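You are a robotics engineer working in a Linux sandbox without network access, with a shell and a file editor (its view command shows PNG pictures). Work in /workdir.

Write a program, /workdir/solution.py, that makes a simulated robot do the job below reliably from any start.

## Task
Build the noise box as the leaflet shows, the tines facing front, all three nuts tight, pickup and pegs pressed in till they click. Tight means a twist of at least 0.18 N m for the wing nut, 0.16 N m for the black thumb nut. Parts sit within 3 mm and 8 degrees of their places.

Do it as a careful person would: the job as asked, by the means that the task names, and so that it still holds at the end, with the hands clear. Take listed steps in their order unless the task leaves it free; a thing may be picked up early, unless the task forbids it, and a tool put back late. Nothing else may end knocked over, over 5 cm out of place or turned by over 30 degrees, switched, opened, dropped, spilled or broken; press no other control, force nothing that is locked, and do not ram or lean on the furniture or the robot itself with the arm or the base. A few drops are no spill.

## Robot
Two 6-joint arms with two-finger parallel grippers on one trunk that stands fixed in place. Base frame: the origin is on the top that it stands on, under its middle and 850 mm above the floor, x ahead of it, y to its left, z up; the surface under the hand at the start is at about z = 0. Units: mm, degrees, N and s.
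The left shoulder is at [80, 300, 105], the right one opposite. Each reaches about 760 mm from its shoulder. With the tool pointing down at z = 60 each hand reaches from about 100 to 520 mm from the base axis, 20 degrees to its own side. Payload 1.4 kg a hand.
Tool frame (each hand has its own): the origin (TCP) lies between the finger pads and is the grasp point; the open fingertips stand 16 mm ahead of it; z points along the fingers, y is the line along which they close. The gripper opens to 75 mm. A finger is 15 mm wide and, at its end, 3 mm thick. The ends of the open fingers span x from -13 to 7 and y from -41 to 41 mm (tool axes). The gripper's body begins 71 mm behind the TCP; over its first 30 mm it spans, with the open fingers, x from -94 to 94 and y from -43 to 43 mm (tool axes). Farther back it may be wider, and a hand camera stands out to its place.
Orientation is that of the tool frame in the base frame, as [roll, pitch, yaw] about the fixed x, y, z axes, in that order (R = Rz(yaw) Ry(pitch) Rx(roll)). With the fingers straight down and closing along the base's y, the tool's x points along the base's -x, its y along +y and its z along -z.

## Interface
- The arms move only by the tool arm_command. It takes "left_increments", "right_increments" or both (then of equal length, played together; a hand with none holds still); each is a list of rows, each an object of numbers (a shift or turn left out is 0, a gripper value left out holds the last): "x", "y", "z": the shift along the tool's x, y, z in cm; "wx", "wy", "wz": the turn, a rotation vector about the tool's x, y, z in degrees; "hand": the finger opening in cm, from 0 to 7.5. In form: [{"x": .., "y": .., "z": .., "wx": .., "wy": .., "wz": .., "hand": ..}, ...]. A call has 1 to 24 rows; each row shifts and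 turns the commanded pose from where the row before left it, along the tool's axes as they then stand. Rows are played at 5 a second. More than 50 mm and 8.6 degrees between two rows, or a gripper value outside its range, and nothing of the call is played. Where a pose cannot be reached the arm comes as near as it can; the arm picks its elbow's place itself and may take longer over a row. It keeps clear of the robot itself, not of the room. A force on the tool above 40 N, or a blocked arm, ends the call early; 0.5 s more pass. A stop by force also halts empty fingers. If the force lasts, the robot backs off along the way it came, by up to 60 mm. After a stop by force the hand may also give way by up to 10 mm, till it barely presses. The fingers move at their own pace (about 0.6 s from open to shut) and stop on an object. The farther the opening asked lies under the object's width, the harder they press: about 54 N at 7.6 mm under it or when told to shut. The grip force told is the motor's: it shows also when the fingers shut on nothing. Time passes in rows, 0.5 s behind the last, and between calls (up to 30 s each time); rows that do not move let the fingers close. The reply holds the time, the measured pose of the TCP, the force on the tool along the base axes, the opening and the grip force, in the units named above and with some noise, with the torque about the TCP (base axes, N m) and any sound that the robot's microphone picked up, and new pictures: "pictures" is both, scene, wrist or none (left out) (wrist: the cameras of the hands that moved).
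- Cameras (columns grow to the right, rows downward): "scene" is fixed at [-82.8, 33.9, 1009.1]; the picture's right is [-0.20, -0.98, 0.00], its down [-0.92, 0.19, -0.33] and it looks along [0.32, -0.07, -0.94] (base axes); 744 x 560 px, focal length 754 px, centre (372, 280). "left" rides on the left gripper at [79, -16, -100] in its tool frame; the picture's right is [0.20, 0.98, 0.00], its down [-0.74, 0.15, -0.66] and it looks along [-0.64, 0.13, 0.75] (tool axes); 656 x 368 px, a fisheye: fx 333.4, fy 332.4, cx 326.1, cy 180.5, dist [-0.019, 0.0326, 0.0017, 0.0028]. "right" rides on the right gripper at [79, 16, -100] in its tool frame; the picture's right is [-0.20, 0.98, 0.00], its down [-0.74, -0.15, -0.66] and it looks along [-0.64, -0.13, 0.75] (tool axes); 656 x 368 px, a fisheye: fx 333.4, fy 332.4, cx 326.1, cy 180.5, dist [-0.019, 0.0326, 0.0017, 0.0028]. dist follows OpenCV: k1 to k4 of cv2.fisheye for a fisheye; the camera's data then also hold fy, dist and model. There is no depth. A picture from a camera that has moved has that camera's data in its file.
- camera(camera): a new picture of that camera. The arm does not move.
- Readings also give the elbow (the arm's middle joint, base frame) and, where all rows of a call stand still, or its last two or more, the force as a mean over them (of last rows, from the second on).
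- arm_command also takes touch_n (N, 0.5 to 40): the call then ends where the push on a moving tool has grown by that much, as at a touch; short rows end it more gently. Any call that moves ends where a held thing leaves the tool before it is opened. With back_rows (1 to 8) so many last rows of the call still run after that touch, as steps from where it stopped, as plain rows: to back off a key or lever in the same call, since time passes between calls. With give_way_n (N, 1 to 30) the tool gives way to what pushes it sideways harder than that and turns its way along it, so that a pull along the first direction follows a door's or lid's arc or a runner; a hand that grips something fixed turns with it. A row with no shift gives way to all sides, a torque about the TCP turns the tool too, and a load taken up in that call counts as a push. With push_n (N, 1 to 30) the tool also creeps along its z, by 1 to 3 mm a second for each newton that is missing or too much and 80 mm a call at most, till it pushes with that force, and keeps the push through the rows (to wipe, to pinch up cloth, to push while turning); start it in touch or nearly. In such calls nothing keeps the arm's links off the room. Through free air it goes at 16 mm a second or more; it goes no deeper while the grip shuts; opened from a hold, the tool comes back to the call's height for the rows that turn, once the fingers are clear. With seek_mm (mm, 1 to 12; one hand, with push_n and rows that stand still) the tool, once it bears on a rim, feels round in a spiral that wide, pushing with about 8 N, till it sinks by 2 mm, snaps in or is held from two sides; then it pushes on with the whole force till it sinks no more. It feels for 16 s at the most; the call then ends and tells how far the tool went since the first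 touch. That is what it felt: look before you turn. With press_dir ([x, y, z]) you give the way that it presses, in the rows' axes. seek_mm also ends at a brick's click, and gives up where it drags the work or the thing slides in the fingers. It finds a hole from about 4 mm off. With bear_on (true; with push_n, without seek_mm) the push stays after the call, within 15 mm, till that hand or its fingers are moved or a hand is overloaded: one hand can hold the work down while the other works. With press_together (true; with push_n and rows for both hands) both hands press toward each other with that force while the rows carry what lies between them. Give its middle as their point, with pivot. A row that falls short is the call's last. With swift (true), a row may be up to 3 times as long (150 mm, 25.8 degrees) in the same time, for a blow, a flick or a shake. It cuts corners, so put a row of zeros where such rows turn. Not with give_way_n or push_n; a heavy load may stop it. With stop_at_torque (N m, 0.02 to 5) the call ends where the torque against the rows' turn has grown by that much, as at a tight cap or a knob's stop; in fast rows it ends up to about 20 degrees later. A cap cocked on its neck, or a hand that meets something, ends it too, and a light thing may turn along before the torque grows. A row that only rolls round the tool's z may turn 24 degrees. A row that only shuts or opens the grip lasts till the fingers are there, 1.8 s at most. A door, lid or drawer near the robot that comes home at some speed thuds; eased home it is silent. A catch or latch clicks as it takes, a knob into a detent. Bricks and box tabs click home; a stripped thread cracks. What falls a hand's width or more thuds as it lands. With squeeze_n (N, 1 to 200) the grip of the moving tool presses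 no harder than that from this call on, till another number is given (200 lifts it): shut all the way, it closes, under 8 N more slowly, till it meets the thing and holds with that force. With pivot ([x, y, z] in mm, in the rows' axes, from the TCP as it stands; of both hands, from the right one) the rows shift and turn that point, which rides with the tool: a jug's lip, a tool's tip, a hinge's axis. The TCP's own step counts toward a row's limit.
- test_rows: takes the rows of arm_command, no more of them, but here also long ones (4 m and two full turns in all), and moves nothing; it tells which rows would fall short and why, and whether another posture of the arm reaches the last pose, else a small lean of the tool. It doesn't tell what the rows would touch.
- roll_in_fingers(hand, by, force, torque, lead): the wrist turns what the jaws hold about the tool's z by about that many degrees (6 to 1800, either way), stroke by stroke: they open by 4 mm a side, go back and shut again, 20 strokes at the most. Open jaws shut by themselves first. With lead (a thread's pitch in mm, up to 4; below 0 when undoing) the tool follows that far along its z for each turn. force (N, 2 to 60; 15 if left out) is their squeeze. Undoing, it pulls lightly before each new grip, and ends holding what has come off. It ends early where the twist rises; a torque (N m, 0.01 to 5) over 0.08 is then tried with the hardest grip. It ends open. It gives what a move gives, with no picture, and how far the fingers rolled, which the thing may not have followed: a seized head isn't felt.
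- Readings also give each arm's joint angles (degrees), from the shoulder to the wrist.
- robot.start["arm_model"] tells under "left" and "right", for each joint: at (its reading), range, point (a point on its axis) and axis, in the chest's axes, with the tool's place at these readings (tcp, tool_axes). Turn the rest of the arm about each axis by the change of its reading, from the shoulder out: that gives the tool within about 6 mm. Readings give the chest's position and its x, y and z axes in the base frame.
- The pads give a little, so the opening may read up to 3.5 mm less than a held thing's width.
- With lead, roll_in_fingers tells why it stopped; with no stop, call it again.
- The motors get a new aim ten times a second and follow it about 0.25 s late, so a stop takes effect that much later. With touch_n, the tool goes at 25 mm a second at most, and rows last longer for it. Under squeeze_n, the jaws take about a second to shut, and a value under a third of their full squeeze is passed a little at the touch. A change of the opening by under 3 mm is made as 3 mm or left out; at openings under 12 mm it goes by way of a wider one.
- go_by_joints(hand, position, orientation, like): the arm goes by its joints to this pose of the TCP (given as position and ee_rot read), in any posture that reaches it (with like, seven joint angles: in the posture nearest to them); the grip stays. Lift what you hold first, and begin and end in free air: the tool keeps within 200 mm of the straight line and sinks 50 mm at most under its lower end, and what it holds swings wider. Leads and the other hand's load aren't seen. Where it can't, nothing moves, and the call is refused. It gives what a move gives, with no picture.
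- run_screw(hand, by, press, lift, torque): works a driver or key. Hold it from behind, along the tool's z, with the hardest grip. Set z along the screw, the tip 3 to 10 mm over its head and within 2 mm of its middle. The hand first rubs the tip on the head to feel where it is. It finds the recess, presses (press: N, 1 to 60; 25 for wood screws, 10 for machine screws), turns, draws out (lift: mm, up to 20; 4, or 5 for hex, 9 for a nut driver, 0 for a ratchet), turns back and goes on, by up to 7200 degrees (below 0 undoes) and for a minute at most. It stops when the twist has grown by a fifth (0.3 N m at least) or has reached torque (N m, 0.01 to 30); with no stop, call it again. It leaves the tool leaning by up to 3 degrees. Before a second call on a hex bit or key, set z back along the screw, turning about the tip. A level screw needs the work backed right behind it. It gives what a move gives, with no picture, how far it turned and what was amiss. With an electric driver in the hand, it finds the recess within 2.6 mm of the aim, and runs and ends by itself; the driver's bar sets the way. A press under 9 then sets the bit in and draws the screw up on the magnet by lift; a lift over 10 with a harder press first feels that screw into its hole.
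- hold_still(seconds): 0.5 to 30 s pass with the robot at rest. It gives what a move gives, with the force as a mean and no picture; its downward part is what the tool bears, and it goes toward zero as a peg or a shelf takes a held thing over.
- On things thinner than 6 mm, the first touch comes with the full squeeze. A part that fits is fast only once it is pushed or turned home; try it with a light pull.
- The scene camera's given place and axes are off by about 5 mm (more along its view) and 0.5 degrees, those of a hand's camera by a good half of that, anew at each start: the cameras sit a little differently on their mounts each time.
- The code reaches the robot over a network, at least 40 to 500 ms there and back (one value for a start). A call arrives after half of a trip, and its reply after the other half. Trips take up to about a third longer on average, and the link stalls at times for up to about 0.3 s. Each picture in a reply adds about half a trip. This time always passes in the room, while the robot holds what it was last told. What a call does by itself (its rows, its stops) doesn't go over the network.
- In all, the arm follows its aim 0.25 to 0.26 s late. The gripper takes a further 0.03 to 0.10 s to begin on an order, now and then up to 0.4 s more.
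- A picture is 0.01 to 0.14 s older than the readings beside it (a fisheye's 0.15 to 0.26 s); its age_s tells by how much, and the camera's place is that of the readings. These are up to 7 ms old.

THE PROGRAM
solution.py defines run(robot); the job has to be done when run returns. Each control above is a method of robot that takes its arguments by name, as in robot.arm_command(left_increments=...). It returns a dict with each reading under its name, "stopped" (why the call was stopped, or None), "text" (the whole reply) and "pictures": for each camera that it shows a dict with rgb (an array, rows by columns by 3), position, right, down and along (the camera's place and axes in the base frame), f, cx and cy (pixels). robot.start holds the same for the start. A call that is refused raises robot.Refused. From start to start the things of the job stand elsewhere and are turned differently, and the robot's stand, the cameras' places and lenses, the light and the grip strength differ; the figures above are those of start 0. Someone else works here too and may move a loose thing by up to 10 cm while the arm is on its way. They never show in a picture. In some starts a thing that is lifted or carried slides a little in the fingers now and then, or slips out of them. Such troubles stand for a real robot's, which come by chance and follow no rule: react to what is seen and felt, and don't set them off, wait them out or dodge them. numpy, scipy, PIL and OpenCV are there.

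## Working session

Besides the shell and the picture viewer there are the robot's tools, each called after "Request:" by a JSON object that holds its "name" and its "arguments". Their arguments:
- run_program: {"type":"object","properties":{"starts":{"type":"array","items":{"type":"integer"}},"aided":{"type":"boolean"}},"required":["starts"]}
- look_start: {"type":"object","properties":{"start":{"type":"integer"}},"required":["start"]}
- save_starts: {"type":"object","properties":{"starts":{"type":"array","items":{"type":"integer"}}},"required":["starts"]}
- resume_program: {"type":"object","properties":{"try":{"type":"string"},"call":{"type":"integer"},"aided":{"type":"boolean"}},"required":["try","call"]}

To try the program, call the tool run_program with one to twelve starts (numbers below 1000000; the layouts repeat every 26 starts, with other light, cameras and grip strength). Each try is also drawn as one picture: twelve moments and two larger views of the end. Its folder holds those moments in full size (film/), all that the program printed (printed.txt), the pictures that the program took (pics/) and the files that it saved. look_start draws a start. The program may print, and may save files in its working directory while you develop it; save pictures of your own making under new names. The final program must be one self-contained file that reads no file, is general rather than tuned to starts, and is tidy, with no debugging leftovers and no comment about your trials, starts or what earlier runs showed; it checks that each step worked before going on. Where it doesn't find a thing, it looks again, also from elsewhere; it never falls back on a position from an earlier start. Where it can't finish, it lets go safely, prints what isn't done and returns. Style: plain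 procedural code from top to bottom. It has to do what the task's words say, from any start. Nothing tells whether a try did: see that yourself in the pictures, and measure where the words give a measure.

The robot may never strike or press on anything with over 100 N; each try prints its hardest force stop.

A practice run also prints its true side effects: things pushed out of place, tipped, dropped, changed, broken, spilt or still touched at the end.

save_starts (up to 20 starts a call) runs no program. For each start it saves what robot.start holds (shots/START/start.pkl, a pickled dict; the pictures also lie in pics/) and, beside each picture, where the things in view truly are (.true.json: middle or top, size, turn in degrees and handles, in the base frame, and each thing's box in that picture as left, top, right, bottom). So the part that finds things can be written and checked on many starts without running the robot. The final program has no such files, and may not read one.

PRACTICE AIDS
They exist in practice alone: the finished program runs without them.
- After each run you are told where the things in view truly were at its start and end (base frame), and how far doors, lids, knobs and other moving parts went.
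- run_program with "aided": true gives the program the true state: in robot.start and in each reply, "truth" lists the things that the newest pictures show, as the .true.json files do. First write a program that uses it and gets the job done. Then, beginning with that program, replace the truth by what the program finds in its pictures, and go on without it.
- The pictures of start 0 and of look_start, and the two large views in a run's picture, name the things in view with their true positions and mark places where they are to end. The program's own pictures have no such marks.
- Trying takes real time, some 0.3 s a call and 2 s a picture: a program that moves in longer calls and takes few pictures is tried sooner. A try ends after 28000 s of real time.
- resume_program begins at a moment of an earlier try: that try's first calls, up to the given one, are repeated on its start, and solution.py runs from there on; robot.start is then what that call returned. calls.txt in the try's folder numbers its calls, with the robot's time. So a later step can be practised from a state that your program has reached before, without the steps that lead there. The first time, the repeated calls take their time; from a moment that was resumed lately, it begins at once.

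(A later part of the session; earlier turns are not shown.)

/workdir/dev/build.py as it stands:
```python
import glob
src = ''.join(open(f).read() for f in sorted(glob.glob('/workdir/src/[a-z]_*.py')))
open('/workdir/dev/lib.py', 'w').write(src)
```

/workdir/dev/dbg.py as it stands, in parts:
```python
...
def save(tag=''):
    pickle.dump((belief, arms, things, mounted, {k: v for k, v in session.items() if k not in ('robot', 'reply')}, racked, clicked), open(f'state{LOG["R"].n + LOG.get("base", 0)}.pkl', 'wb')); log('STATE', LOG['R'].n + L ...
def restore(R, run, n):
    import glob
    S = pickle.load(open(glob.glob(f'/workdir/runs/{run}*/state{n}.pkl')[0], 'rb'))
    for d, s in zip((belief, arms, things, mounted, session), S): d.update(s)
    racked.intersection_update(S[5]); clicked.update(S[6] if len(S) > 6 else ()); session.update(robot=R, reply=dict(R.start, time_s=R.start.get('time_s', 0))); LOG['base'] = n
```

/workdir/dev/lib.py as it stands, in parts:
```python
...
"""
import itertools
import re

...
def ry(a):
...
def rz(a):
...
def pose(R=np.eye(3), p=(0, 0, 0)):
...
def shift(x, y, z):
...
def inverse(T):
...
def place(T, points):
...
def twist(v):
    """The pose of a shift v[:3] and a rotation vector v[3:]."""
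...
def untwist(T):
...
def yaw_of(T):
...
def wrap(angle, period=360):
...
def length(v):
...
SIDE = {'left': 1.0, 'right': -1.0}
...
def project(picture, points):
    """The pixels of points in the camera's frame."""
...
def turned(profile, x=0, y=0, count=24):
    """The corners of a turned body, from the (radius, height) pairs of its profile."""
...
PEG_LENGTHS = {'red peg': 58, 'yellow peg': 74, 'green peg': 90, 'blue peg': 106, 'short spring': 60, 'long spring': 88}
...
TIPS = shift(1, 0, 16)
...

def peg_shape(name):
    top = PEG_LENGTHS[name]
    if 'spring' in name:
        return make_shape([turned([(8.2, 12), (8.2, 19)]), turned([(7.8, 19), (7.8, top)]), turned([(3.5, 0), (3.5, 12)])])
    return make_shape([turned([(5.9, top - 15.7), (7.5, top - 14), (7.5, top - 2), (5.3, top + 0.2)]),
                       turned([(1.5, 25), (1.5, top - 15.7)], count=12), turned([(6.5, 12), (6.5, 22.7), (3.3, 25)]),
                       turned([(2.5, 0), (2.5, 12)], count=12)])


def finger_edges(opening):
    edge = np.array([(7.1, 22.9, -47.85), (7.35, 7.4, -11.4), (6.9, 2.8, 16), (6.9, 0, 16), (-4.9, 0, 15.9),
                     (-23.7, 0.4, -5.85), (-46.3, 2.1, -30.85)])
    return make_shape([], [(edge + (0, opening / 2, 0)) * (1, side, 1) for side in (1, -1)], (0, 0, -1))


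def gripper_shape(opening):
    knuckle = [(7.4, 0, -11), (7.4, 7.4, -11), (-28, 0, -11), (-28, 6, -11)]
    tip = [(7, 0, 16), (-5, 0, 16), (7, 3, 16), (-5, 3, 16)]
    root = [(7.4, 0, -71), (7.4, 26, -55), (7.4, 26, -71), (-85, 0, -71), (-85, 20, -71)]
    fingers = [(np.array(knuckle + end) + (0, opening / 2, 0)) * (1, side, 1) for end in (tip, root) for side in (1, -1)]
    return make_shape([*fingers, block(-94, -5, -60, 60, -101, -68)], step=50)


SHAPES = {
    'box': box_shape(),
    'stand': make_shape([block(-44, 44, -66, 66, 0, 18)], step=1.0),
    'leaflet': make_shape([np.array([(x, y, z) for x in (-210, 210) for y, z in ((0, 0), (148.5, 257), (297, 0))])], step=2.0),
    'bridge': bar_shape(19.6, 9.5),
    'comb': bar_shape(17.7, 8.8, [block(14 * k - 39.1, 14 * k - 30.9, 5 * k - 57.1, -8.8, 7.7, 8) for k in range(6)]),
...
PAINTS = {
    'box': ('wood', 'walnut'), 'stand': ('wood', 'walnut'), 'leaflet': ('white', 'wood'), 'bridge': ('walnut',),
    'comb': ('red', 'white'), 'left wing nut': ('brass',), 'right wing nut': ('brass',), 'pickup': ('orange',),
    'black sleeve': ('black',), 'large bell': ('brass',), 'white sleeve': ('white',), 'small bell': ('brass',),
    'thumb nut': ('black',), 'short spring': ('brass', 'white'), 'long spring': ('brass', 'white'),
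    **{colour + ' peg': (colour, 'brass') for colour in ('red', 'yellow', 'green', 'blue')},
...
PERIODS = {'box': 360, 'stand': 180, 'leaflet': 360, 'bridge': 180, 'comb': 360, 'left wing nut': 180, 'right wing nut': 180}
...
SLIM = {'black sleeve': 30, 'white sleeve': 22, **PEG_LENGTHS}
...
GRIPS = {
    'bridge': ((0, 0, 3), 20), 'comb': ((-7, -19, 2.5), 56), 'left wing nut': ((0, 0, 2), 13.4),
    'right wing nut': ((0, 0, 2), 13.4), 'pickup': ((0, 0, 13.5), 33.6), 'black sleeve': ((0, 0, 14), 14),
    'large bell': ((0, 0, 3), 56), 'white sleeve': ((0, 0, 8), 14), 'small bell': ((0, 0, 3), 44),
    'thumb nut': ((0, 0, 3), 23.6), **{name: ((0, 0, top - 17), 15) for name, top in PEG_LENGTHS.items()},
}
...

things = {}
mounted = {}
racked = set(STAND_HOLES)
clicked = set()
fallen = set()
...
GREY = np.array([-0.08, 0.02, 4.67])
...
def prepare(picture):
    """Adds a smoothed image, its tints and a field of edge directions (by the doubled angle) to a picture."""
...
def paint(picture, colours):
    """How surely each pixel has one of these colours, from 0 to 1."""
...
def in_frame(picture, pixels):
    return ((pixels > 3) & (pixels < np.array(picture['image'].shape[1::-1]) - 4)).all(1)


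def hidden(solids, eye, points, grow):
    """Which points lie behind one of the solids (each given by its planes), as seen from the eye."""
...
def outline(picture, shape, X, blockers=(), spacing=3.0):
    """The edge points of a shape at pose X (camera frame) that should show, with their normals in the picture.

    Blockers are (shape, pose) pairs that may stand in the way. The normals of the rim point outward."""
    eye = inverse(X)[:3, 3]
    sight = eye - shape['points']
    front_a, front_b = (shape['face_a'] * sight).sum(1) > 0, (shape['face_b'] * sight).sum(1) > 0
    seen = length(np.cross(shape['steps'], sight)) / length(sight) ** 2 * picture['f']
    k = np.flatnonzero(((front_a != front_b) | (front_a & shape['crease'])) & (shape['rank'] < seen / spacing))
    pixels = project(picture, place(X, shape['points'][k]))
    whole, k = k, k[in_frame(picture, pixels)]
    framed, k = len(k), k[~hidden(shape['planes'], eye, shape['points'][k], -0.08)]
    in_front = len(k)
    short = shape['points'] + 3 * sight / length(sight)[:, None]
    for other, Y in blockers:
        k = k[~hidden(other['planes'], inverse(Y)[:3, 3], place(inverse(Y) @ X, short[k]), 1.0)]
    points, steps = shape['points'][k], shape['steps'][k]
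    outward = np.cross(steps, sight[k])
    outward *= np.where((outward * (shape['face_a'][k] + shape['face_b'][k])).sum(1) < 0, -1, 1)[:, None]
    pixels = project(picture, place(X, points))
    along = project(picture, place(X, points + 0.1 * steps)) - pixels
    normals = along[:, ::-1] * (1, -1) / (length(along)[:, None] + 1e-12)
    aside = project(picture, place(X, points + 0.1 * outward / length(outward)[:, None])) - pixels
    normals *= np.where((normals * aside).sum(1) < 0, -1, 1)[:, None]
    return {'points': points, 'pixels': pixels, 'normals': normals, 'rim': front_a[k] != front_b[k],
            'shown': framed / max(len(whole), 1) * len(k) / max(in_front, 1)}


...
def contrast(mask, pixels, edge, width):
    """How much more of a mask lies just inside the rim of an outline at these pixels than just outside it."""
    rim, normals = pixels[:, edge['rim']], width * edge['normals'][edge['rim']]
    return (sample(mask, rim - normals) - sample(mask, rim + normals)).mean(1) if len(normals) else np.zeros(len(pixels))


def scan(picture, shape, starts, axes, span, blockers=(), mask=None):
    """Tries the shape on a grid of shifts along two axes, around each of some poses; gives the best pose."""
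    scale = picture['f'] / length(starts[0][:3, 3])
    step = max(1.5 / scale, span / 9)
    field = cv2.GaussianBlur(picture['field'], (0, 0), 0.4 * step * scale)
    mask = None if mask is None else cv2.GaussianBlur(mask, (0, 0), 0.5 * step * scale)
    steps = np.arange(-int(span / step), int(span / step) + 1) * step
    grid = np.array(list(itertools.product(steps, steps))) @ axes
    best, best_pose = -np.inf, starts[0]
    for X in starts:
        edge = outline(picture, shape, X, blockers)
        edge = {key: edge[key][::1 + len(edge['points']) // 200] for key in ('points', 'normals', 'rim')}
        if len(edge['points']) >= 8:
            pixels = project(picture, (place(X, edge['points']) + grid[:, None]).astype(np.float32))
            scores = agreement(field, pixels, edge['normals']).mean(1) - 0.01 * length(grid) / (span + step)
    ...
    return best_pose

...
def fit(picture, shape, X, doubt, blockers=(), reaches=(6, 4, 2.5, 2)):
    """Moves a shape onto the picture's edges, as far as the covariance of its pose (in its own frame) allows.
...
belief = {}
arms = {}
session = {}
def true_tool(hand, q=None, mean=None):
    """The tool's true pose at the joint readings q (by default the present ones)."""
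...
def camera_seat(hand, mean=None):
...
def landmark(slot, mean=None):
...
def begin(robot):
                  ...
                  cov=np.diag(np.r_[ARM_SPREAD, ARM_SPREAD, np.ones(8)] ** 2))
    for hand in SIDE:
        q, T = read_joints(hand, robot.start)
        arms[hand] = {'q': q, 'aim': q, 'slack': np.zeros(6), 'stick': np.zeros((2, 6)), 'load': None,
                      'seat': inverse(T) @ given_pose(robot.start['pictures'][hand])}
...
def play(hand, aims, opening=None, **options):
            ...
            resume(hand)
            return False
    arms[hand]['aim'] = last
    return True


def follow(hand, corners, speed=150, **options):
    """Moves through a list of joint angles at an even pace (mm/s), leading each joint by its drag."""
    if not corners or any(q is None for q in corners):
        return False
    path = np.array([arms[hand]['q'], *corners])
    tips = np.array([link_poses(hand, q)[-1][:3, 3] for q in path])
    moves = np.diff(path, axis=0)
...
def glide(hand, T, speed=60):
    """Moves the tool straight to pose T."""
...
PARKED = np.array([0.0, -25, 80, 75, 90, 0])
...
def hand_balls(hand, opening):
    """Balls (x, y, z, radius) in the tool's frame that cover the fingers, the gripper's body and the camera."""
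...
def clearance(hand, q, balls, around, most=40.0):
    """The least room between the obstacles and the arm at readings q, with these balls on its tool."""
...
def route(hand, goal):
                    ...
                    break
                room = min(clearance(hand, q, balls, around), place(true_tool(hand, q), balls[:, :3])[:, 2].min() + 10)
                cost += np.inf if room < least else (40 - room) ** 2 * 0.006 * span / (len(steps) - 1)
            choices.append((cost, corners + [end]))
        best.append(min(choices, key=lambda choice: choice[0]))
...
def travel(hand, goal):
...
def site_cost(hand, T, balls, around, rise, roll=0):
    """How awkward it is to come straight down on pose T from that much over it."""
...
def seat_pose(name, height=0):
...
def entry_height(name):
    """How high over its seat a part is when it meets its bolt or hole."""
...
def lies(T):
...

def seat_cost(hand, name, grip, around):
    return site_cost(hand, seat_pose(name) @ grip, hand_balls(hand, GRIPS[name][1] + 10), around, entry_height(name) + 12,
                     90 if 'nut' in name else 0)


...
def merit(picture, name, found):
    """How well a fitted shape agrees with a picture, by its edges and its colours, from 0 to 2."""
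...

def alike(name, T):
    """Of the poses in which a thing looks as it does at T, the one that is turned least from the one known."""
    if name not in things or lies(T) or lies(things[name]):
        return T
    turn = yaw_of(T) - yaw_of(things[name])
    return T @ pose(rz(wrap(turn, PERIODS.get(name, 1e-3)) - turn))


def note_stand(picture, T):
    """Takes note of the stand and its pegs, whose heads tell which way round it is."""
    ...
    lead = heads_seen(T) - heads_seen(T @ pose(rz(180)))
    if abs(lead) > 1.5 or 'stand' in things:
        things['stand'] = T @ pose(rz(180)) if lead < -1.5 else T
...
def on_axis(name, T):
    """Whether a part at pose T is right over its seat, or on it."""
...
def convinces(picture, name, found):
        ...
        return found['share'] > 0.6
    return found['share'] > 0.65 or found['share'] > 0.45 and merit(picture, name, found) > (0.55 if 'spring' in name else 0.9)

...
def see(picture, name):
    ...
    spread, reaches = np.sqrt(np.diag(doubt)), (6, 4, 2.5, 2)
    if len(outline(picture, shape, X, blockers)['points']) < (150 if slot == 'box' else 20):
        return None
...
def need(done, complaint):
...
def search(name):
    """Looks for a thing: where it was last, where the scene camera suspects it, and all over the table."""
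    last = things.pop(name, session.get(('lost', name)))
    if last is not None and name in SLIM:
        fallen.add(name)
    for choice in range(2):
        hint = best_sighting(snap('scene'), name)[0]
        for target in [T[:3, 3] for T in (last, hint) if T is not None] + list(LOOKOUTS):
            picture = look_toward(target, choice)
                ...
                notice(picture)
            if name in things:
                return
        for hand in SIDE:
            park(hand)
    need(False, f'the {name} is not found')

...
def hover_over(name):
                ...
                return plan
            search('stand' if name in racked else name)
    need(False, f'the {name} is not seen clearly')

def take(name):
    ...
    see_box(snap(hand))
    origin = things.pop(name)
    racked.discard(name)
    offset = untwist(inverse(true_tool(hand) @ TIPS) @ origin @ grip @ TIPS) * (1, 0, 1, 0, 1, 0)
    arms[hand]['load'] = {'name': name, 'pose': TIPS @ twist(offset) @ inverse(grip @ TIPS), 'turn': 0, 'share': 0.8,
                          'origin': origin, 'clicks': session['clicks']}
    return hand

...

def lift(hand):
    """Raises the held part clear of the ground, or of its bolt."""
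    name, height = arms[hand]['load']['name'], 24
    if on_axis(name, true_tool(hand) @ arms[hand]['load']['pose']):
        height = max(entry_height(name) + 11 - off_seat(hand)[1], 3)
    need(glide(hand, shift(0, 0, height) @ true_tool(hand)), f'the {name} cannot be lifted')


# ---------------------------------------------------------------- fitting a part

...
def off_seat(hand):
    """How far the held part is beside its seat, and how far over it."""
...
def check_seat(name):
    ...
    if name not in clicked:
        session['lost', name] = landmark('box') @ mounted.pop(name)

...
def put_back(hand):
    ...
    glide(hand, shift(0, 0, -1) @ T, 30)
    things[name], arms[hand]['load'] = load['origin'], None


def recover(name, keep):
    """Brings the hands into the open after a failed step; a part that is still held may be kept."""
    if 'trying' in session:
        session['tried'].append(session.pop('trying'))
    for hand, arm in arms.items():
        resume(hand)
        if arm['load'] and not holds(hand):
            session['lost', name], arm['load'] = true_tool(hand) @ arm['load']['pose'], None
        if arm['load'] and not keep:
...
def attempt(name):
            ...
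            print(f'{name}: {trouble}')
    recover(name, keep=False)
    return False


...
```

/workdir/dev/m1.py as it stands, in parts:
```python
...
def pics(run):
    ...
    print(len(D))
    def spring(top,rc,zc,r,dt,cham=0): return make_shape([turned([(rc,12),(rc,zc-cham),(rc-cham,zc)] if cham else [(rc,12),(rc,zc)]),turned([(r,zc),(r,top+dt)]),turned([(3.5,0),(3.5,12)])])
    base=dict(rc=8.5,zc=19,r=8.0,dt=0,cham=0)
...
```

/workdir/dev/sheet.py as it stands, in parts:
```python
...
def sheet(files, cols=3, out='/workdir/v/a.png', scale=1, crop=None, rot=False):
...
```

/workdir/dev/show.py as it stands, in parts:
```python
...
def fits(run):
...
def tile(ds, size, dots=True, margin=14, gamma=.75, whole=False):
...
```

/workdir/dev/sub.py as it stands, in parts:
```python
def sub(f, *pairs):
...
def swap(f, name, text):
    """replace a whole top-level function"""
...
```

View /workdir/v/a.png

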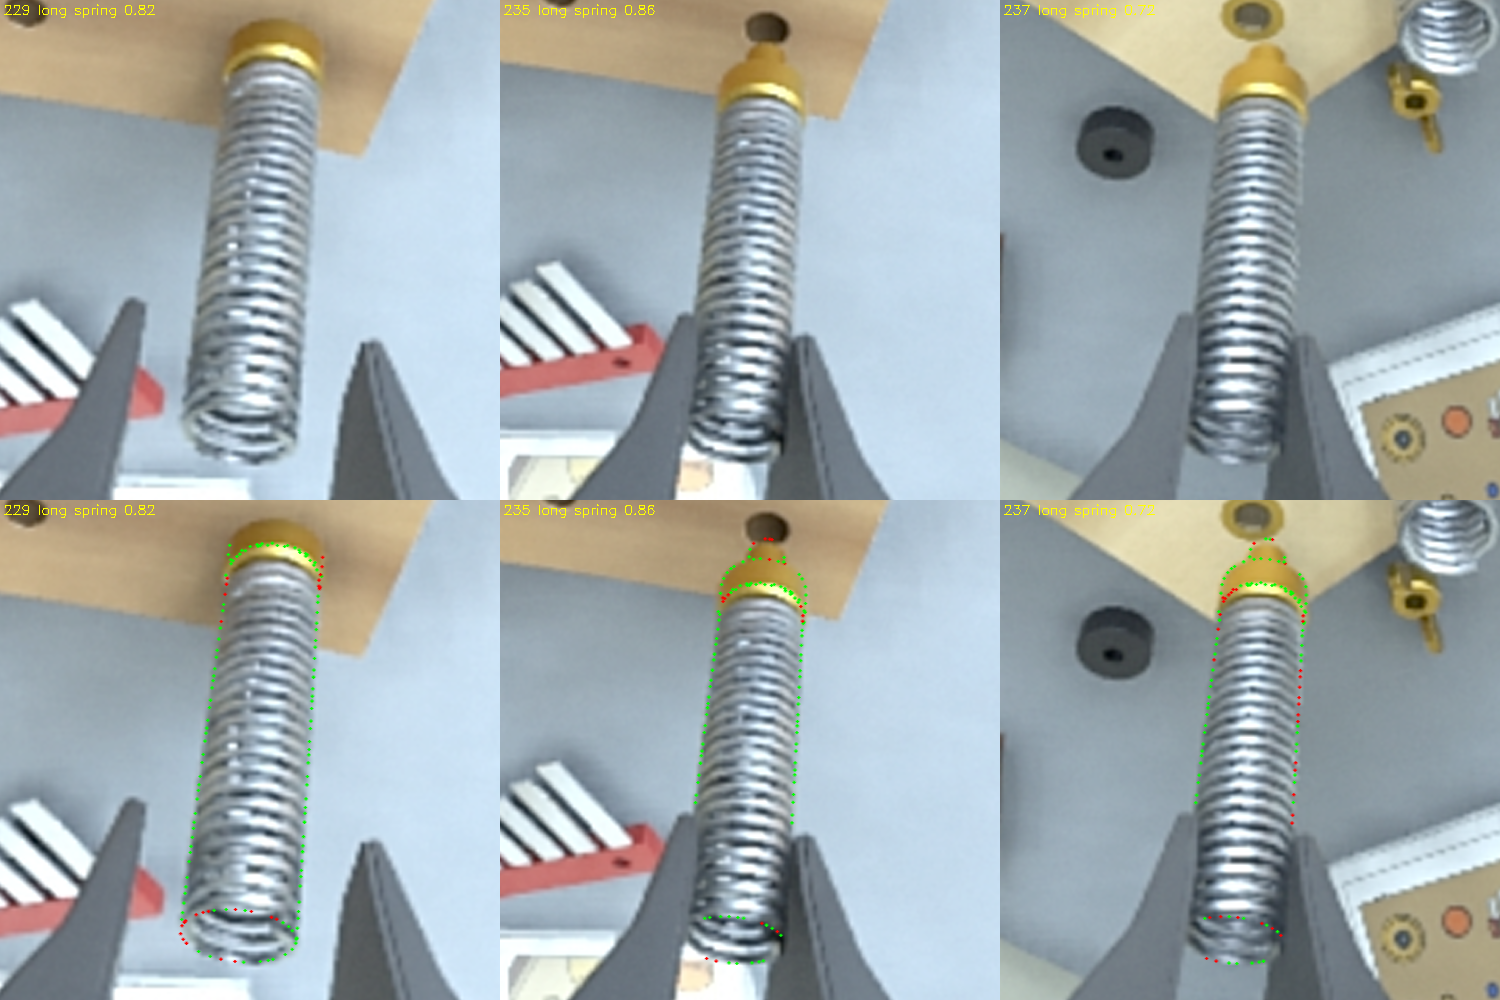

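View /workdir/v/b.png

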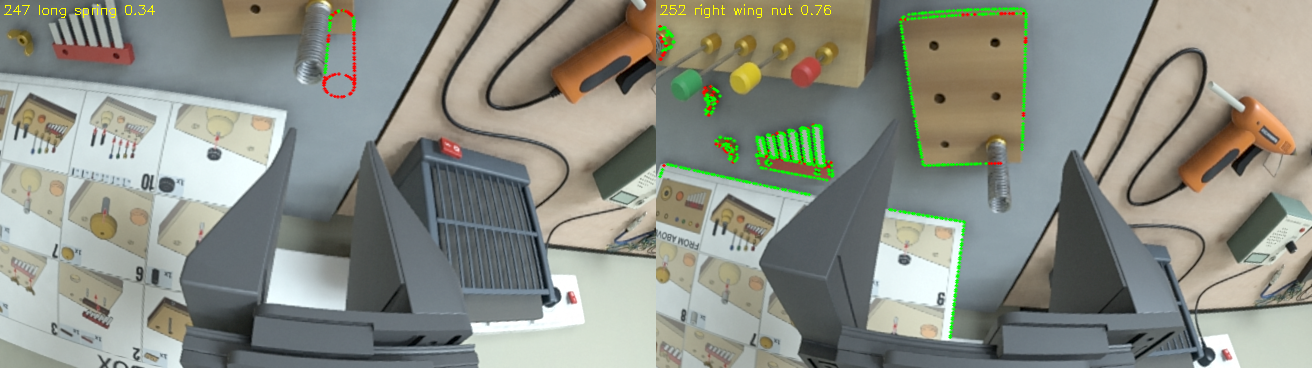

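```bash
cat > /tmp/e.py <<'EOF'
from sub import *
swap('b_shapes', 'make_shape', '''
def make_shape(solids, lines=(), bare=(), facing=(0, 0, 1), step=0.5):
    """A thing made of convex solids, with points along all its edges.

    Lines are drawn on faces that look one way. Bare solids are of steel, which has no colour of its own."""
    planes, edges = [], []
    for index, corners in enumerate([*solids, *bare]):
        hull = ConvexHull(corners)
        faces = hull.equations
        planes.append(faces[np.unique(faces.round(4), axis=0, return_index=True)[1]])
        for i, k in itertools.product(range(len(faces)), range(3)):
            j = hull.neighbors[i, k]
            bend = faces[i, :3] @ faces[j, :3]
            if j > i and bend < 0.9999:
                edges.append(np.r_[corners[np.delete(hull.simplices[i], k)].ravel(), faces[i, :3], faces[j, :3],
                                   bend < 0.6, index < len(solids)])
    for line in lines:
        edges += [np.r_[a, b, facing, facing, 1, 0] for a, b in zip(line, line[1:])]
    edges = np.array(edges)
    span = edges[:, 3:6] - edges[:, :3]
    counts = np.ceil(length(span) / step).astype(int)
    which = np.repeat(np.arange(len(edges)), counts)
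    fraction = np.concatenate([(np.arange(n) + 0.5) / n for n in counts])
    return {'solids': [*solids, *bare], 'planes': planes, 'points': edges[which, :3] + fraction[:, None] * span[which],
            'steps': (span / counts[:, None])[which], 'face_a': edges[which, 6:9], 'face_b': edges[which, 9:12],
            'crease': edges[which, 12] > 0, 'painted': edges[which, 13] > 0, 'rank': np.arange(len(which)) * 0.618034 % 1}
''')
swap('c_parts', 'peg_shape', '''
def peg_shape(name):
    top = PEG_LENGTHS[name]
    if 'spring' in name:
        return make_shape([turned([(8.35, 12), (8.35, 19)]), turned([(3.5, 0), (3.5, 12)])], bare=[turned([(8.1, 19), (8.1, top)])])
    return make_shape([turned([(5.9, top - 15.7), (7.5, top - 14), (7.5, top - 2), (5.3, top + 0.2)]),
                       turned([(6.5, 12), (6.5, 22.7), (3.3, 25)]), turned([(2.5, 0), (2.5, 12)], count=12)],
                      bare=[turned([(1.5, 25), (1.5, top - 15.7)], count=12)])
''')
sub('c_parts', "for side in (1, -1)], (0, 0, -1))", "for side in (1, -1)], facing=(0, 0, -1))",
    "def gripper_shape(opening):", "@functools.lru_cache(maxsize=20)\ndef gripper_shape(opening):",
    "'short spring': ('brass', 'white'), 'long spring': ('brass', 'white'),", "'short spring': ('brass',), 'long spring': ('brass',),",
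    "'thumb nut': ((0, 0, 3), 23.6), **{name: ((0, 0, top - 17), 15) for name, top in PEG_LENGTHS.items()},",
    "'thumb nut': ((0, 0, 3), 23.6), 'short spring': ((0, 0, 33), 16), 'long spring': ((0, 0, 42), 16),\n    **{name: ((0, 0, top - 17), 15) for name, top in PEG_LENGTHS.items() if 'peg' in name},",
    "things = {}\n", "things = {}\nlost = {}\n")
sub('a_geometry', "import itertools\n", "import functools\nimport itertools\n")
sub('d_vision', "np.array(picture['image'].shape[1::-1])", "np.array(np.shape(picture['rgb'])[1::-1])",
    "short = shape['points'] + 3 * sight", "short = shape['points'] + 5 * sight",
    "    return {'points': points, 'pixels': pixels, 'normals': normals, 'rim': front_a[k] != front_b[k],",
    "    rim = front_a[k] != front_b[k]\n    return {'points': points, 'pixels': pixels, 'normals': normals, 'rim': rim, 'painted': rim & shape['painted'][k],",
    "rim, normals = pixels[:, edge['rim']], width * edge['normals'][edge['rim']]", "rim, normals = pixels[:, edge['painted']], width * edge['normals'][edge['painted']]",
    "for key in ('points', 'normals', 'rim')}", "for key in ('points', 'normals', 'painted')}")
sub('g_planning', '''def seat_cost(hand, name, grip, around):
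    return site_cost(hand, seat_pose(name) @ grip, hand_balls(hand, GRIPS[name][1] + 10), around, entry_height(name) + 12,
                     90 if 'nut' in name else 0)
''', '''def box_in_view(hand, T, opening):
    """How many points of the box's edges a hand's camera would see with the tool at T."""
    lens, seat = session['robot'].start['pictures'][hand], inverse(camera_seat(hand))
    return len(outline(lens, SHAPES['box'], seat @ inverse(T) @ landmark('box'), [(gripper_shape(opening), seat)])['points'])


def seat_cost(hand, name, grip, around):
    T, width, entry = seat_pose(name) @ grip, GRIPS[name][1], entry_height(name)
    cost = site_cost(hand, T, hand_balls(hand, width + 10), around, entry + 12, 90 if 'nut' in name else 0)
    if cost < np.inf:
        cost += 1000 / max(min(box_in_view(hand, shift(0, 0, height) @ T, width) for height in (0, entry + 12)) - 140, 0.1)
    return cost
''', '''                room = min(clearance(hand, q, balls, around), place(true_tool(hand, q), balls[:, :3])[:, 2].min() + 10)
                cost += np.inf if room < least else (40 - room) ** 2 * 0.006 * span / (len(steps) - 1)
''', '''                height = place(true_tool(hand, q), balls[:, :3])[:, 2].min()
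                room = min(clearance(hand, q, balls, around), height + 10)
                risk = 0.006 * (40 - room) ** 2 + (0.01 * max(height - 120, 0) if arms[hand]['load'] else 0)
                cost += np.inf if room < least else risk * span / (len(steps) - 1)
''')
swap('h_finding', 'alike', '''
def alike(name, T):
    """Of the poses in which a thing looks as it does at T, the one that is turned least from the last one known."""
    last = things.get(name, lost.get(name))
    if last is None or lies(T) or lies(last):
        return T
    turn = yaw_of(T) - yaw_of(last)
    return T @ pose(rz(wrap(turn, PERIODS.get(name, 1e-3)) - turn))
''')
sub('h_finding', "if abs(lead) > 1.5 or 'stand' in things:", "if abs(lead) > 1.5 or 'stand' in (*things, *lost):")
sub('i_seeing', "> (0.55 if 'spring' in name else 0.9)", "> 0.9", "(150 if slot == 'box' else 20)", "(110 if slot == 'box' else 20)")
sub('j_steps', '''    last = things.pop(name, session.get(('lost', name)))
    if last is not None and name in SLIM:
        fallen.add(name)
''', '''    if name in things:
        lost[name] = things.pop(name)
    if name in lost and name in SLIM:
        fallen.add(name)
''', "for T in (last, hint) if T is not None]", "for T in (lost.get(name), hint) if T is not None]",
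"            search('stand' if name in racked else name)\n", "            session['tried'].append(session.pop('trying'))\n            search('stand' if name in racked else name)\n",
"""    origin = things.pop(name)
    racked.discard(name)
""", """    origin = things.pop(name)
""", """'origin': origin, 'clicks': session['clicks']}
""", """'origin': origin, 'racked': racked & {name}, 'clicks': session['clicks']}
    racked.discard(name)
""")
swap('j_steps', 'lift', '''
def lift(hand):
    """Raises the held part clear of the ground, or of its bolt, unless it is so already."""
    load = arms[hand]['load']
    name, T = load['name'], true_tool(hand) @ load['pose']
    height = entry_height(name) + 11 - off_seat(hand)[1] if on_axis(name, T) else load['origin'][2, 3] + 24 - T[2, 3]
    if height > 6:
        need(glide(hand, shift(0, 0, height) @ true_tool(hand)), f'the {name} cannot be lifted')
''')
sub('k_run', "session['lost', name] = landmark", "lost[name] = landmark", "session['lost', name], arm['load']", "lost[name], arm['load']",
"    things[name], arms[hand]['load'] = load['origin'], None\n", "    things[name], arms[hand]['load'] = load['origin'], None\n    racked.update(load['racked'])\n",
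'''    recover(name, keep=False)
    return False
''', '''    return False


def withdraw(name):
    """Puts down what is still held and brings both hands to rest."""
    for _ in range(3):
        try:
            return recover(name, keep=False)
        except (RuntimeError, session['robot'].Refused) as trouble:
            print(f'{name}: {trouble}')
''', '''    for hand in SIDE:
        travel(hand, PARKED)
    print(''', '''    withdraw(steps[0] if steps else 'end')
    print(''')
sub('dbg.py', "racked, clicked), open", "racked, clicked, lost, fallen), open", "clicked.update(S[6] if len(S) > 6 else ());", "clicked.update(S[6] if len(S) > 6 else ()); lost.update(S[7] if len(S) > 7 else {}); fallen.update(S[8] if len(S) > 8 else ());")
EOF
cd /workdir/dev && PYTHONPATH=. python3 /tmp/e.py && python3 build.py
cat > /workdir/dev/m2.py <<'EOF'
"""near fit against wide fit for held parts"""
from m1 import *
import glob, os, time
for run in sys.argv[1:]:
    M=pics(run); first={}
    for d in fits(run):
        if d['held'] and not d['quiet'] and d['name'] not in ('box','fingers'): first.setdefault(d['n'],d)
    out={}
    for n,d in first.items():
        name=d['name']
        p=dict(prepare(dict(M[d['file']],rgb=cv2.imread(d['file'])[:,:,::-1].copy())),camera=d['cam'])
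        things.clear(); things.update({k:v for k,v in d['layout'].items()}); belief['rest']={}
        C=d['C']; points = place(inverse(C), list(itertools.product(range(80, 450, 12), range(-380, 300, 12), [0])))
        points = points[in_frame(p, project(p, points)) & (points[:, 2] > 0)]
        blockers=[(SHAPES[o],inverse(C)@T) for o,T in d['layout'].items() if o!=name]+[(gripper_shape(d['opening']),inverse(d['seat']))]
        for shape, X in blockers: points = points[~hidden(shape['planes'], inverse(X)[:3, 3], place(inverse(X), points), 3)]
        t = p['tints'][tuple(project(p, points).astype(int).T[::-1])]; t = t[length(t[:, :2] - GREY[:2]) < 0.15]
        if len(t)>60: session['t',d['cam']]=np.median(t,0)
        p['table']=session.get(('t',d['cam']),GREY)
        seat=d['seat']; X=d['start']; tips=inverse(seat@X)@TIPS; shape=SHAPES[name]
        A = np.array([untwist(tips @ twist(0.01 * axis) @ inverse(tips)) / 0.01 for axis in np.eye(6)]).T
        t0=time.time()
        near=fit(p,shape,X,A@np.diag(np.square((0.2, 0.1, 0.1, 0.2, 0.4, 0.2) if name in out else (0.7, 0.3, 0.3, 0.5, 1, 0.5)))@A.T,blockers)
        starts = [X @ tips @ pose(ry(turn)) @ inverse(tips) for turn in range(-24, 25, 3)]
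        start = scan(p, shape, starts, seat[[0, 2], :3], 12, blockers, paint(p, PAINTS[name]))
        slid = fit(p, shape, start, A @ np.diag([1.5, 0.3, 1.5, 1, 4, 1]) ** 2 @ A.T, blockers)
        a,b=merit(p,name,near),merit(p,name,slid); v=untwist(inverse(near['pose']@tips)@slid['pose']@tips)
        out.setdefault(name,[]).append((a,b-a))
        if b-a>0.08: print('  ',run,n,name,f"{near['share']:.2f}/{a:.2f} -> {slid['share']:.2f}/{b:.2f}",v[[0,2,4]].round(1),f'{time.time()-t0:.2f}s')
    print(run,'; '.join(f"{k} {len(v)} {np.min(np.array(v)[:,0]):.2f}-{np.median(np.array(v)[:,0]):.2f}" for k,v in out.items()),flush=True)
EOF
export OMP_NUM_THREADS=1; (python3 m2.py 025_start4 025_start6 025_start11 025_start20 > /tmp/a.txt 2>&1 &) ; python3 m2.py 024_start6 024_start11 024_start25 024_start17 022_start3 022_start13 > /tmp/b.txt 2>&1; sleep 5; cat /tmp/a.txt /tmp/b.txt
```

```text
   025_start4 94 red peg 0.79/1.23 -> 0.57/1.46 [ -1.8  -2.8 -16.9] 0.14s
   025_start4 98 red peg 0.79/1.36 -> 0.75/1.45 [ -0.9   0.1 -11.6] 0.14s
   025_start4 222 short spring 0.61/0.36 -> 0.71/0.90 [-0.5 11.2 -4.8] 0.16s
   025_start4 225 short spring 0.53/0.12 -> 0.67/0.96 [ 1.4 10.4 -0.1] 0.16s
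   025_start4 227 short spring 0.65/0.22 -> 0.62/1.18 [ 2.6 12.   6.4] 0.15s
   025_start4 236 short spring 0.62/0.16 -> 0.66/1.61 [ 5.  13.5 -3.3] 0.15s
   025_start4 238 short spring 0.62/0.16 -> 0.71/1.56 [  9.   10.8 -11.8] 0.16s
   025_start4 240 short spring 0.63/0.21 -> 0.61/1.30 [ 11.9  11.5 -16.9] 0.15s
   025_start4 242 short spring 0.67/0.26 -> 0.55/1.25 [ 12.   11.2 -17. ] 0.15s
   025_start4 245 short spring 0.63/0.21 -> 0.66/1.46 [ 11.4  12.6 -18.3] 0.15s
   025_start4 247 short spring 0.63/0.20 -> 0.65/1.39 [ 11.6  12.4 -18.8] 0.15s
   025_start4 249 short spring 0.59/0.17 -> 0.58/1.30 [ 11.9  11.5 -17.1] 0.16s
   025_start4 251 short spring 0.57/0.14 -> 0.59/1.30 [ 11.9  11.3 -17. ] 0.15s
   025_start4 254 short spring 0.61/0.19 -> 0.73/1.44 [ 11.6  12.7 -18.9] 0.16s
   025_start4 256 short spring 0.63/0.21 -> 0.66/1.45 [ 11.9  10.4 -18. ] 0.14s
   025_start4 258 short spring 0.60/0.17 -> 0.50/1.40 [ 11.9  11.  -17.8] 0.14s
   025_start4 260 short spring 0.57/0.14 -> 0.61/1.40 [ 12.   10.7 -19.1] 0.14s
   025_start4 267 short spring 0.56/0.14 -> 0.70/1.48 [  9.6  10.1 -12.3] 0.14s
   025_start4 276 short spring 0.63/0.17 -> 0.69/1.47 [  7.7  13.  -10.2] 0.13s
   025_start4 278 short spring 0.59/0.17 -> 0.69/1.28 [ 1.9 13.5  7.1] 0.13s
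   025_start4 280 short spring 0.66/0.23 -> 0.58/1.40 [ 5.  13.4 -3. ] 0.13s
   025_start4 288 short spring 0.68/0.25 -> 0.66/1.52 [ 5.2 13.  -3.3] 0.14s
   025_start4 294 short spring 0.66/0.22 -> 0.62/1.51 [ 5.1 13.3 -3. ] 0.14s
   025_start4 303 short spring 0.69/0.26 -> 0.66/1.48 [ 5.  13.4 -2.9] 0.14s
   025_start4 309 short spring 0.63/0.22 -> 0.61/1.51 [ 5.1 13.3 -2.9] 0.14s
   025_start4 311 short spring 0.67/0.22 -> 0.58/1.47 [ 5.  13.5 -2.7] 0.14s
   025_start4 313 short spring 0.66/0.22 -> 0.62/1.45 [ 12.3  10.2 -19.1] 0.14s
   025_start4 315 short spring 0.64/0.20 -> 0.65/1.46 [ 12.4  10.2 -19.2] 0.14s
   025_start4 319 short spring 0.59/0.16 -> 0.69/1.43 [ 11.8  12.3 -18.6] 0.14s
   025_start4 328 short spring 0.68/0.25 -> 0.75/1.45 [ 10.5  12.2 -15.8] 0.14s
   025_start4 337 short spring 0.67/0.24 -> 0.71/1.51 [ 11.8  12.2 -18.5] 0.14s
   025_start4 346 short spring 0.66/0.21 -> 0.58/1.35 [ 6.5 11.3 -4.8] 0.13s
   025_start4 355 short spring 0.58/0.14 -> 0.74/1.47 [ 10.6  12.2 -15.8] 0.13s
   025_start4 364 short spring 0.64/0.21 -> 0.57/1.46 [ 6.5 11.1 -4.6] 0.14s
   025_start4 366 short spring 0.64/0.22 -> 0.61/1.41 [ 6.6 10.9 -4.6] 0.14s
   025_start4 368 short spring 0.63/0.18 -> 0.65/1.44 [ 11.9  10.6 -18.2] 0.14s
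   025_start4 370 short spring 0.67/0.24 -> 0.65/1.44 [ 11.8  12.3 -19.2] 0.13s
   025_start4 375 short spring 0.64/0.18 -> 0.69/1.47 [ 11.   11.6 -16.2] 0.14s
   025_start4 384 short spring 0.71/0.24 -> 0.70/1.40 [ 10.9  11.6 -16.1] 0.14s
   025_start4 390 short spring 0.60/0.13 -> 0.58/1.36 [ 6.6 11.  -4.6] 0.17s
   025_start4 399 short spring 0.57/0.10 -> 0.66/1.56 [ 6.8 11.9 -5.8] 0.16s
   025_start4 408 short spring 0.65/0.21 -> 0.72/1.48 [  9.2  12.3 -12.6] 0.16s
   025_start4 417 short spring 0.67/0.22 -> 0.66/1.51 [ 6.4 12.8 -5.8] 0.16s
   025_start4 419 short spring 0.57/0.13 -> 0.65/1.44 [ 6.6 11.  -4.5] 0.16s
   025_start4 421 short spring 0.57/0.15 -> 0.68/1.46 [ 12.1  12.  -19.6] 0.17s
   025_start4 423 short spring 0.56/0.11 -> 0.63/1.39 [ 12.   11.8 -19.1] 0.17s
   025_start4 427 short spring 0.65/0.23 -> 0.61/1.17 [ 2.8 12.3  5.7] 0.16s
   025_start4 429 short spring 0.67/0.38 -> 0.77/0.92 [ 1.  10.5  1.7] 0.16s
   025_start4 432 short spring 0.55/0.27 -> 0.68/1.19 [-6.7 10.4 25.1] 0.15s
   025_start4 441 short spring 0.65/0.39 -> 0.60/1.11 [-6.  12.2 17.3] 0.15s
   025_start4 450 short spring 0.66/0.29 -> 0.65/1.18 [-6.1 12.3 18.1] 0.15s
   025_start4 459 short spring 0.58/0.51 -> 0.74/1.53 [-4.8 11.4 23.1] 0.15s
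   025_start4 463 short spring 0.62/0.29 -> 0.88/1.33 [2.1 8.8 1.6] 0.15s
   025_start4 472 short spring 0.64/0.27 -> 0.63/1.37 [-5.  12.3 21.4] 0.16s
   025_start4 474 short spring 0.62/0.28 -> 0.69/1.46 [-5.1 12.3 21. ] 0.15s
   025_start4 476 short spring 0.62/0.29 -> 0.68/1.49 [-5.  12.2 21.4] 0.15s
   025_start4 485 short spring 0.62/0.62 -> 0.80/0.80 [-3.6 10.7 23.5] 0.15s
   025_start4 494 short spring 0.62/0.62 -> 0.78/0.78 [-4.4 11.9 23.2] 0.15s
   025_start4 512 short spring 0.71/0.51 -> 0.71/1.47 [-3.6 10.8 20.9] 0.15s
   025_start4 523 short spring 0.66/0.66 -> 0.83/0.83 [-3.5  9.9 25.1] 0.15s
   025_start4 525 short spring 0.56/0.51 -> 0.90/1.33 [ 1.2 10.4  1.6] 0.15s
   025_start4 527 short spring 0.55/0.53 -> 0.91/1.59 [2.5 8.6 1.7] 0.15s
   025_start4 529 short spring 0.53/0.53 -> 0.85/0.85 [-3.7 11.9 22.4] 0.14s
   025_start4 533 short spring 0.74/0.90 -> 0.88/1.87 [-2.1  5.4  7.7] 0.15s
   025_start4 542 short spring 0.83/1.14 -> 0.84/1.66 [-1.4  4.6  7.5] 0.15s
   025_start4 545 short spring 0.67/0.71 -> 0.78/1.42 [-0.3  7.5  4.2] 0.16s
   025_start4 547 short spring 0.69/0.78 -> 0.78/1.29 [-0.3  7.5  4.2] 0.16s
   025_start4 549 short spring 0.75/0.84 -> 0.86/1.23 [0.9 5.3 2.9] 0.15s
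   025_start4 551 short spring 0.81/1.26 -> 0.80/1.66 [0.3 0.  2.3] 0.13s
   025_start4 603 long spring 0.54/0.97 -> 0.69/1.05 [ 0.1 -0.7 -1. ] 0.16s
025_start4 pickup 7 1.48-1.80; red peg 5 1.23-1.42; yellow peg 7 1.57-1.63; green peg 7 1.60-1.79; blue peg 7 1.49-1.61; short spring 71 0.10-0.23; long spring 4 0.94-1.03
   025_start6 46 pickup 0.79/1.62 -> 0.85/1.78 [-0.6  0.7 -0.6] 0.16s
   025_start6 58 pickup 0.70/1.51 -> 0.83/1.83 [-0.4  0.6 -0.1] 0.14s
   025_start6 64 pickup 0.69/1.51 -> 0.81/1.81 [-0.4  0.5 -0.1] 0.14s
   025_start6 227 short spring 0.77/0.95 -> 0.71/1.09 [  3.3  -3.1 -10.5] 0.15s
   025_start6 231 short spring 0.73/0.89 -> 0.45/1.07 [ 7.7 12.4 -9.3] 0.15s
   025_start6 234 short spring 0.67/0.88 -> 0.43/1.19 [ 6.6 12.3 -9.1] 0.15s
   025_start6 236 short spring 0.72/1.07 -> 0.79/1.57 [ 2.5  6.4 -3.7] 0.15s
025_start6 pickup 17 1.51-1.69; red peg 6 1.42-1.53; yellow peg 6 1.44-1.46; green peg 6 1.42-1.58; blue peg 8 1.33-1.49; short spring 7 0.88-1.07; long spring 4 0.90-1.07
   025_start11 47 pickup 0.78/1.53 -> 0.81/1.73 [-0.8  1.  -0.8] 0.17s
   025_start11 213 short spring 0.71/0.72 -> 0.80/1.19 [  2.2  -2.5 -11.1] 0.14s
   025_start11 216 short spring 0.78/0.94 -> 0.52/1.08 [ 4.   5.6 -6.9] 0.14s
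   025_start11 218 short spring 0.76/0.86 -> 0.51/1.10 [ 7.4 13.  -9.2] 0.14s
   025_start11 220 short spring 0.85/1.03 -> 0.77/1.56 [ 2.2  5.8 -2.2] 0.15s
   025_start11 243 long spring 0.68/0.98 -> 0.81/1.09 [-0.1 -3.1 -3.3] 0.16s
   025_start11 245 long spring 0.58/0.79 -> 0.51/1.10 [  9.7  -4.3 -10.9] 0.17s
025_start11 pickup 8 1.53-1.74; red peg 6 1.40-1.58; yellow peg 8 1.38-1.51; green peg 6 1.48-1.54; blue peg 9 1.36-1.54; short spring 7 0.72-1.03; long spring 2 0.79-0.88
   024_start6 56 black sleeve 0.72/1.05 -> 0.95/1.17 [-4.2  3.1 23.5] 0.11s
   024_start6 161 small bell 0.91/1.54 -> 0.91/1.62 [-0.3  0.5 -0.4] 0.19s
   024_start6 343 pickup 0.90/1.62 -> 0.92/1.71 [-0.4  0.6 -0.2] 0.17s
   024_start6 380 red peg 0.76/1.27 -> 0.82/1.80 [ -1.7  -1.3 -11.2] 0.15s
   024_start6 384 red peg 0.82/1.37 -> 0.69/1.52 [-1.2 -0.3 -6.6] 0.14s
   024_start6 392 red peg 0.81/1.44 -> 0.71/1.60 [-2.4  0.4 -9. ] 0.14s
   024_start6 396 red peg 0.81/1.40 -> 0.68/1.51 [-1.9  0.7 -6.1] 0.13s
   024_start6 398 red peg 0.80/1.41 -> 0.72/1.57 [-1.9  0.8 -6. ] 0.13s
   024_start6 400 red peg 0.80/1.49 -> 0.83/1.63 [-2.6  0.4 -9.7] 0.14s
   024_start6 402 red peg 0.73/1.42 -> 0.92/1.68 [ -2.6  -0.3 -11.4] 0.14s
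   024_start6 411 red peg 0.25/0.81 -> 0.97/1.90 [ -0.2  -3.7 -11.3] 0.13s
   024_start6 420 red peg 0.93/1.89 -> 1.00/1.98 [-0.2  1.   1.9] 0.13s
   024_start6 422 red peg 0.90/1.84 -> 0.97/1.94 [-0.2  1.   1.5] 0.13s
   024_start6 424 red peg 0.90/1.85 -> 0.97/1.95 [-0.2  1.   1.9] 0.14s
   024_start6 426 red peg 0.93/1.88 -> 1.00/1.98 [-0.2  1.   1.5] 0.14s
024_start6 black sleeve 5 1.05-1.48; large bell 9 1.83-1.89; white sleeve 6 0.93-0.96; small bell 7 1.29-1.34; thumb nut 5 1.13-1.16; pickup 6 1.59-1.65; red peg 34 0.81-1.91
   024_start11 60 black sleeve 0.71/0.85 -> 0.87/0.97 [ 1.3 -1.7 -0.3] 0.13s
   024_start11 121 white sleeve 0.63/0.63 -> 0.78/0.78 [-0.3  1.   0.8] 0.12s
   024_start11 292 pickup 0.87/1.45 -> 0.86/1.57 [-0.8  1.1 -0.4] 0.18s
   024_start11 326 red peg 0.83/1.82 -> 0.92/1.92 [-1.   1.  -1.2] 0.13s
   024_start11 329 red peg 0.80/1.54 -> 0.93/1.71 [-0.6  0.2 -2.3] 0.13s
   024_start11 335 red peg 0.80/1.55 -> 0.89/1.70 [-0.5  0.2 -1.5] 0.12s
024_start11 black sleeve 6 0.85-1.12; large bell 7 1.72-1.81; white sleeve 5 0.63-0.81; small bell 6 0.87-1.05; thumb nut 5 1.03-1.11; pickup 6 1.45-1.67; red peg 35 1.48-1.85
   024_start25 62 black sleeve 0.77/0.98 -> 0.86/1.07 [-5.3  2.9 22.7] 0.13s
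   024_start25 64 black sleeve 0.35/0.79 -> 0.84/1.14 [ 2.3 -1.7  6.8] 0.14s
024_start25 black sleeve 8 0.79-1.47
   024_start17 76 black sleeve 0.64/0.79 -> 0.68/1.26 [ -5.2   0.1 -17.5] 0.13s
   024_start17 80 black sleeve 0.61/0.75 -> 0.70/1.29 [ -5.1  -0.2 -17.9] 0.13s
   024_start17 82 black sleeve 0.65/0.82 -> 0.65/1.14 [ -4.2  -2.2 -20.9] 0.13s
   024_start17 85 black sleeve 0.62/0.74 -> 0.72/1.11 [ -3.7  -1.5 -17.4] 0.13s
   024_start17 88 black sleeve 0.62/0.76 -> 0.72/1.11 [ -3.6  -1.6 -17.1] 0.14s
   024_start17 90 black sleeve 0.71/0.79 -> 0.74/0.97 [ -3.9  -1.2 -17.1] 0.13s
   024_start17 92 black sleeve 0.70/0.90 -> 0.72/1.21 [ -3.5  -3.6 -19.8] 0.12s
   024_start17 114 black sleeve 0.65/1.09 -> 0.77/1.21 [ 1.  -1.5 -0.1] 0.14s
   024_start17 118 black sleeve 0.72/0.90 -> 0.75/1.32 [ -5.5  -0.7 -20.8] 0.14s
   024_start17 120 black sleeve 0.58/0.65 -> 0.64/0.99 [ -5.3  -1.  -20.8] 0.13s
   024_start17 122 black sleeve 0.64/0.81 -> 0.72/1.10 [ -5.5  -1.2 -22. ] 0.13s
   024_start17 124 black sleeve 0.61/0.77 -> 0.64/1.07 [ -5.4  -1.2 -21.8] 0.13s
   024_start17 126 black sleeve 0.65/0.72 -> 0.69/0.98 [ -5.1   0.2 -17. ] 0.13s
   024_start17 128 black sleeve 0.64/0.78 -> 0.58/1.11 [ -4.1  -3.4 -21.5] 0.12s
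   024_start17 132 black sleeve 0.58/0.83 -> 0.57/1.04 [ -5.6  -1.1 -21.7] 0.13s
   024_start17 134 black sleeve 0.57/0.79 -> 0.60/1.11 [ -5.5  -0.8 -20.7] 0.14s
   024_start17 138 black sleeve 0.64/0.78 -> 0.64/1.09 [ -5.5  -1.1 -21.9] 0.13s
   024_start17 140 black sleeve 0.62/0.75 -> 0.61/0.93 [ -6.5   0.8 -20.1] 0.13s
   024_start17 142 black sleeve 0.61/0.71 -> 0.68/1.21 [ -5.   -1.9 -20.5] 0.12s
   024_start17 161 large bell 0.86/1.49 -> 0.84/1.74 [-0.8  1.4 -1.4] 0.20s
   024_start17 165 large bell 0.80/1.39 -> 0.85/1.60 [-0.6  0.8 -1.4] 0.20s
024_start17 black sleeve 20 0.65-0.78; large bell 9 1.39-1.67
   022_start3 79 large bell 0.76/1.65 -> 0.82/1.80 [-0.   1.1  2.2] 0.18s
   022_start3 115 white sleeve 0.82/1.01 -> 0.94/1.21 [-3.7  5.9 24.1] 0.11s
   022_start3 131 small bell 0.94/1.54 -> 0.94/1.63 [-0.4  0.6 -0.4] 0.20s
   022_start3 162 thumb nut 0.90/1.63 -> 0.90/1.74 [-1.1  1.6  0.3] 0.13s
022_start3 black sleeve 6 0.97-1.51; large bell 6 1.60-1.65; white sleeve 6 0.86-0.93; small bell 7 1.11-1.37; thumb nut 5 0.85-0.94
022_start13 black sleeve 6 0.89-1.23
```

```bash
cd /workdir/dev; cat > m3.py <<'EOF'
from m1 import *
ims=[]
for run,n in (('025_start11',213),('025_start11',216),('025_start11',220),('025_start6',227),('025_start4',222),('025_start4',227)):
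    M=pics(run); d=[d for d in fits(run) if d['n']==n and d['name']=='short spring'][0]
    p=dict(prepare(dict(M[d['file']],rgb=cv2.imread(d['file'])[:,:,::-1].copy())),camera=d['cam'],table=GREY)
    t=p['tints'].reshape(-1,3); t=t[length(t[:,:2]-GREY[:2])<0.08]; p['table']=np.median(t,0)
    ims.append(tile([d],250,False)); 
    m=paint(p,('brass',)); cv2.imwrite('/tmp/m.png',(np.dstack([m,m,m])*255).astype(np.uint8)); ims.append(tile([dict(d,file='/tmp/m.png')],250))
sheet(ims[::2]+ims[1::2],6)
EOF
python3 m3.py
```

```text
(no output)
```

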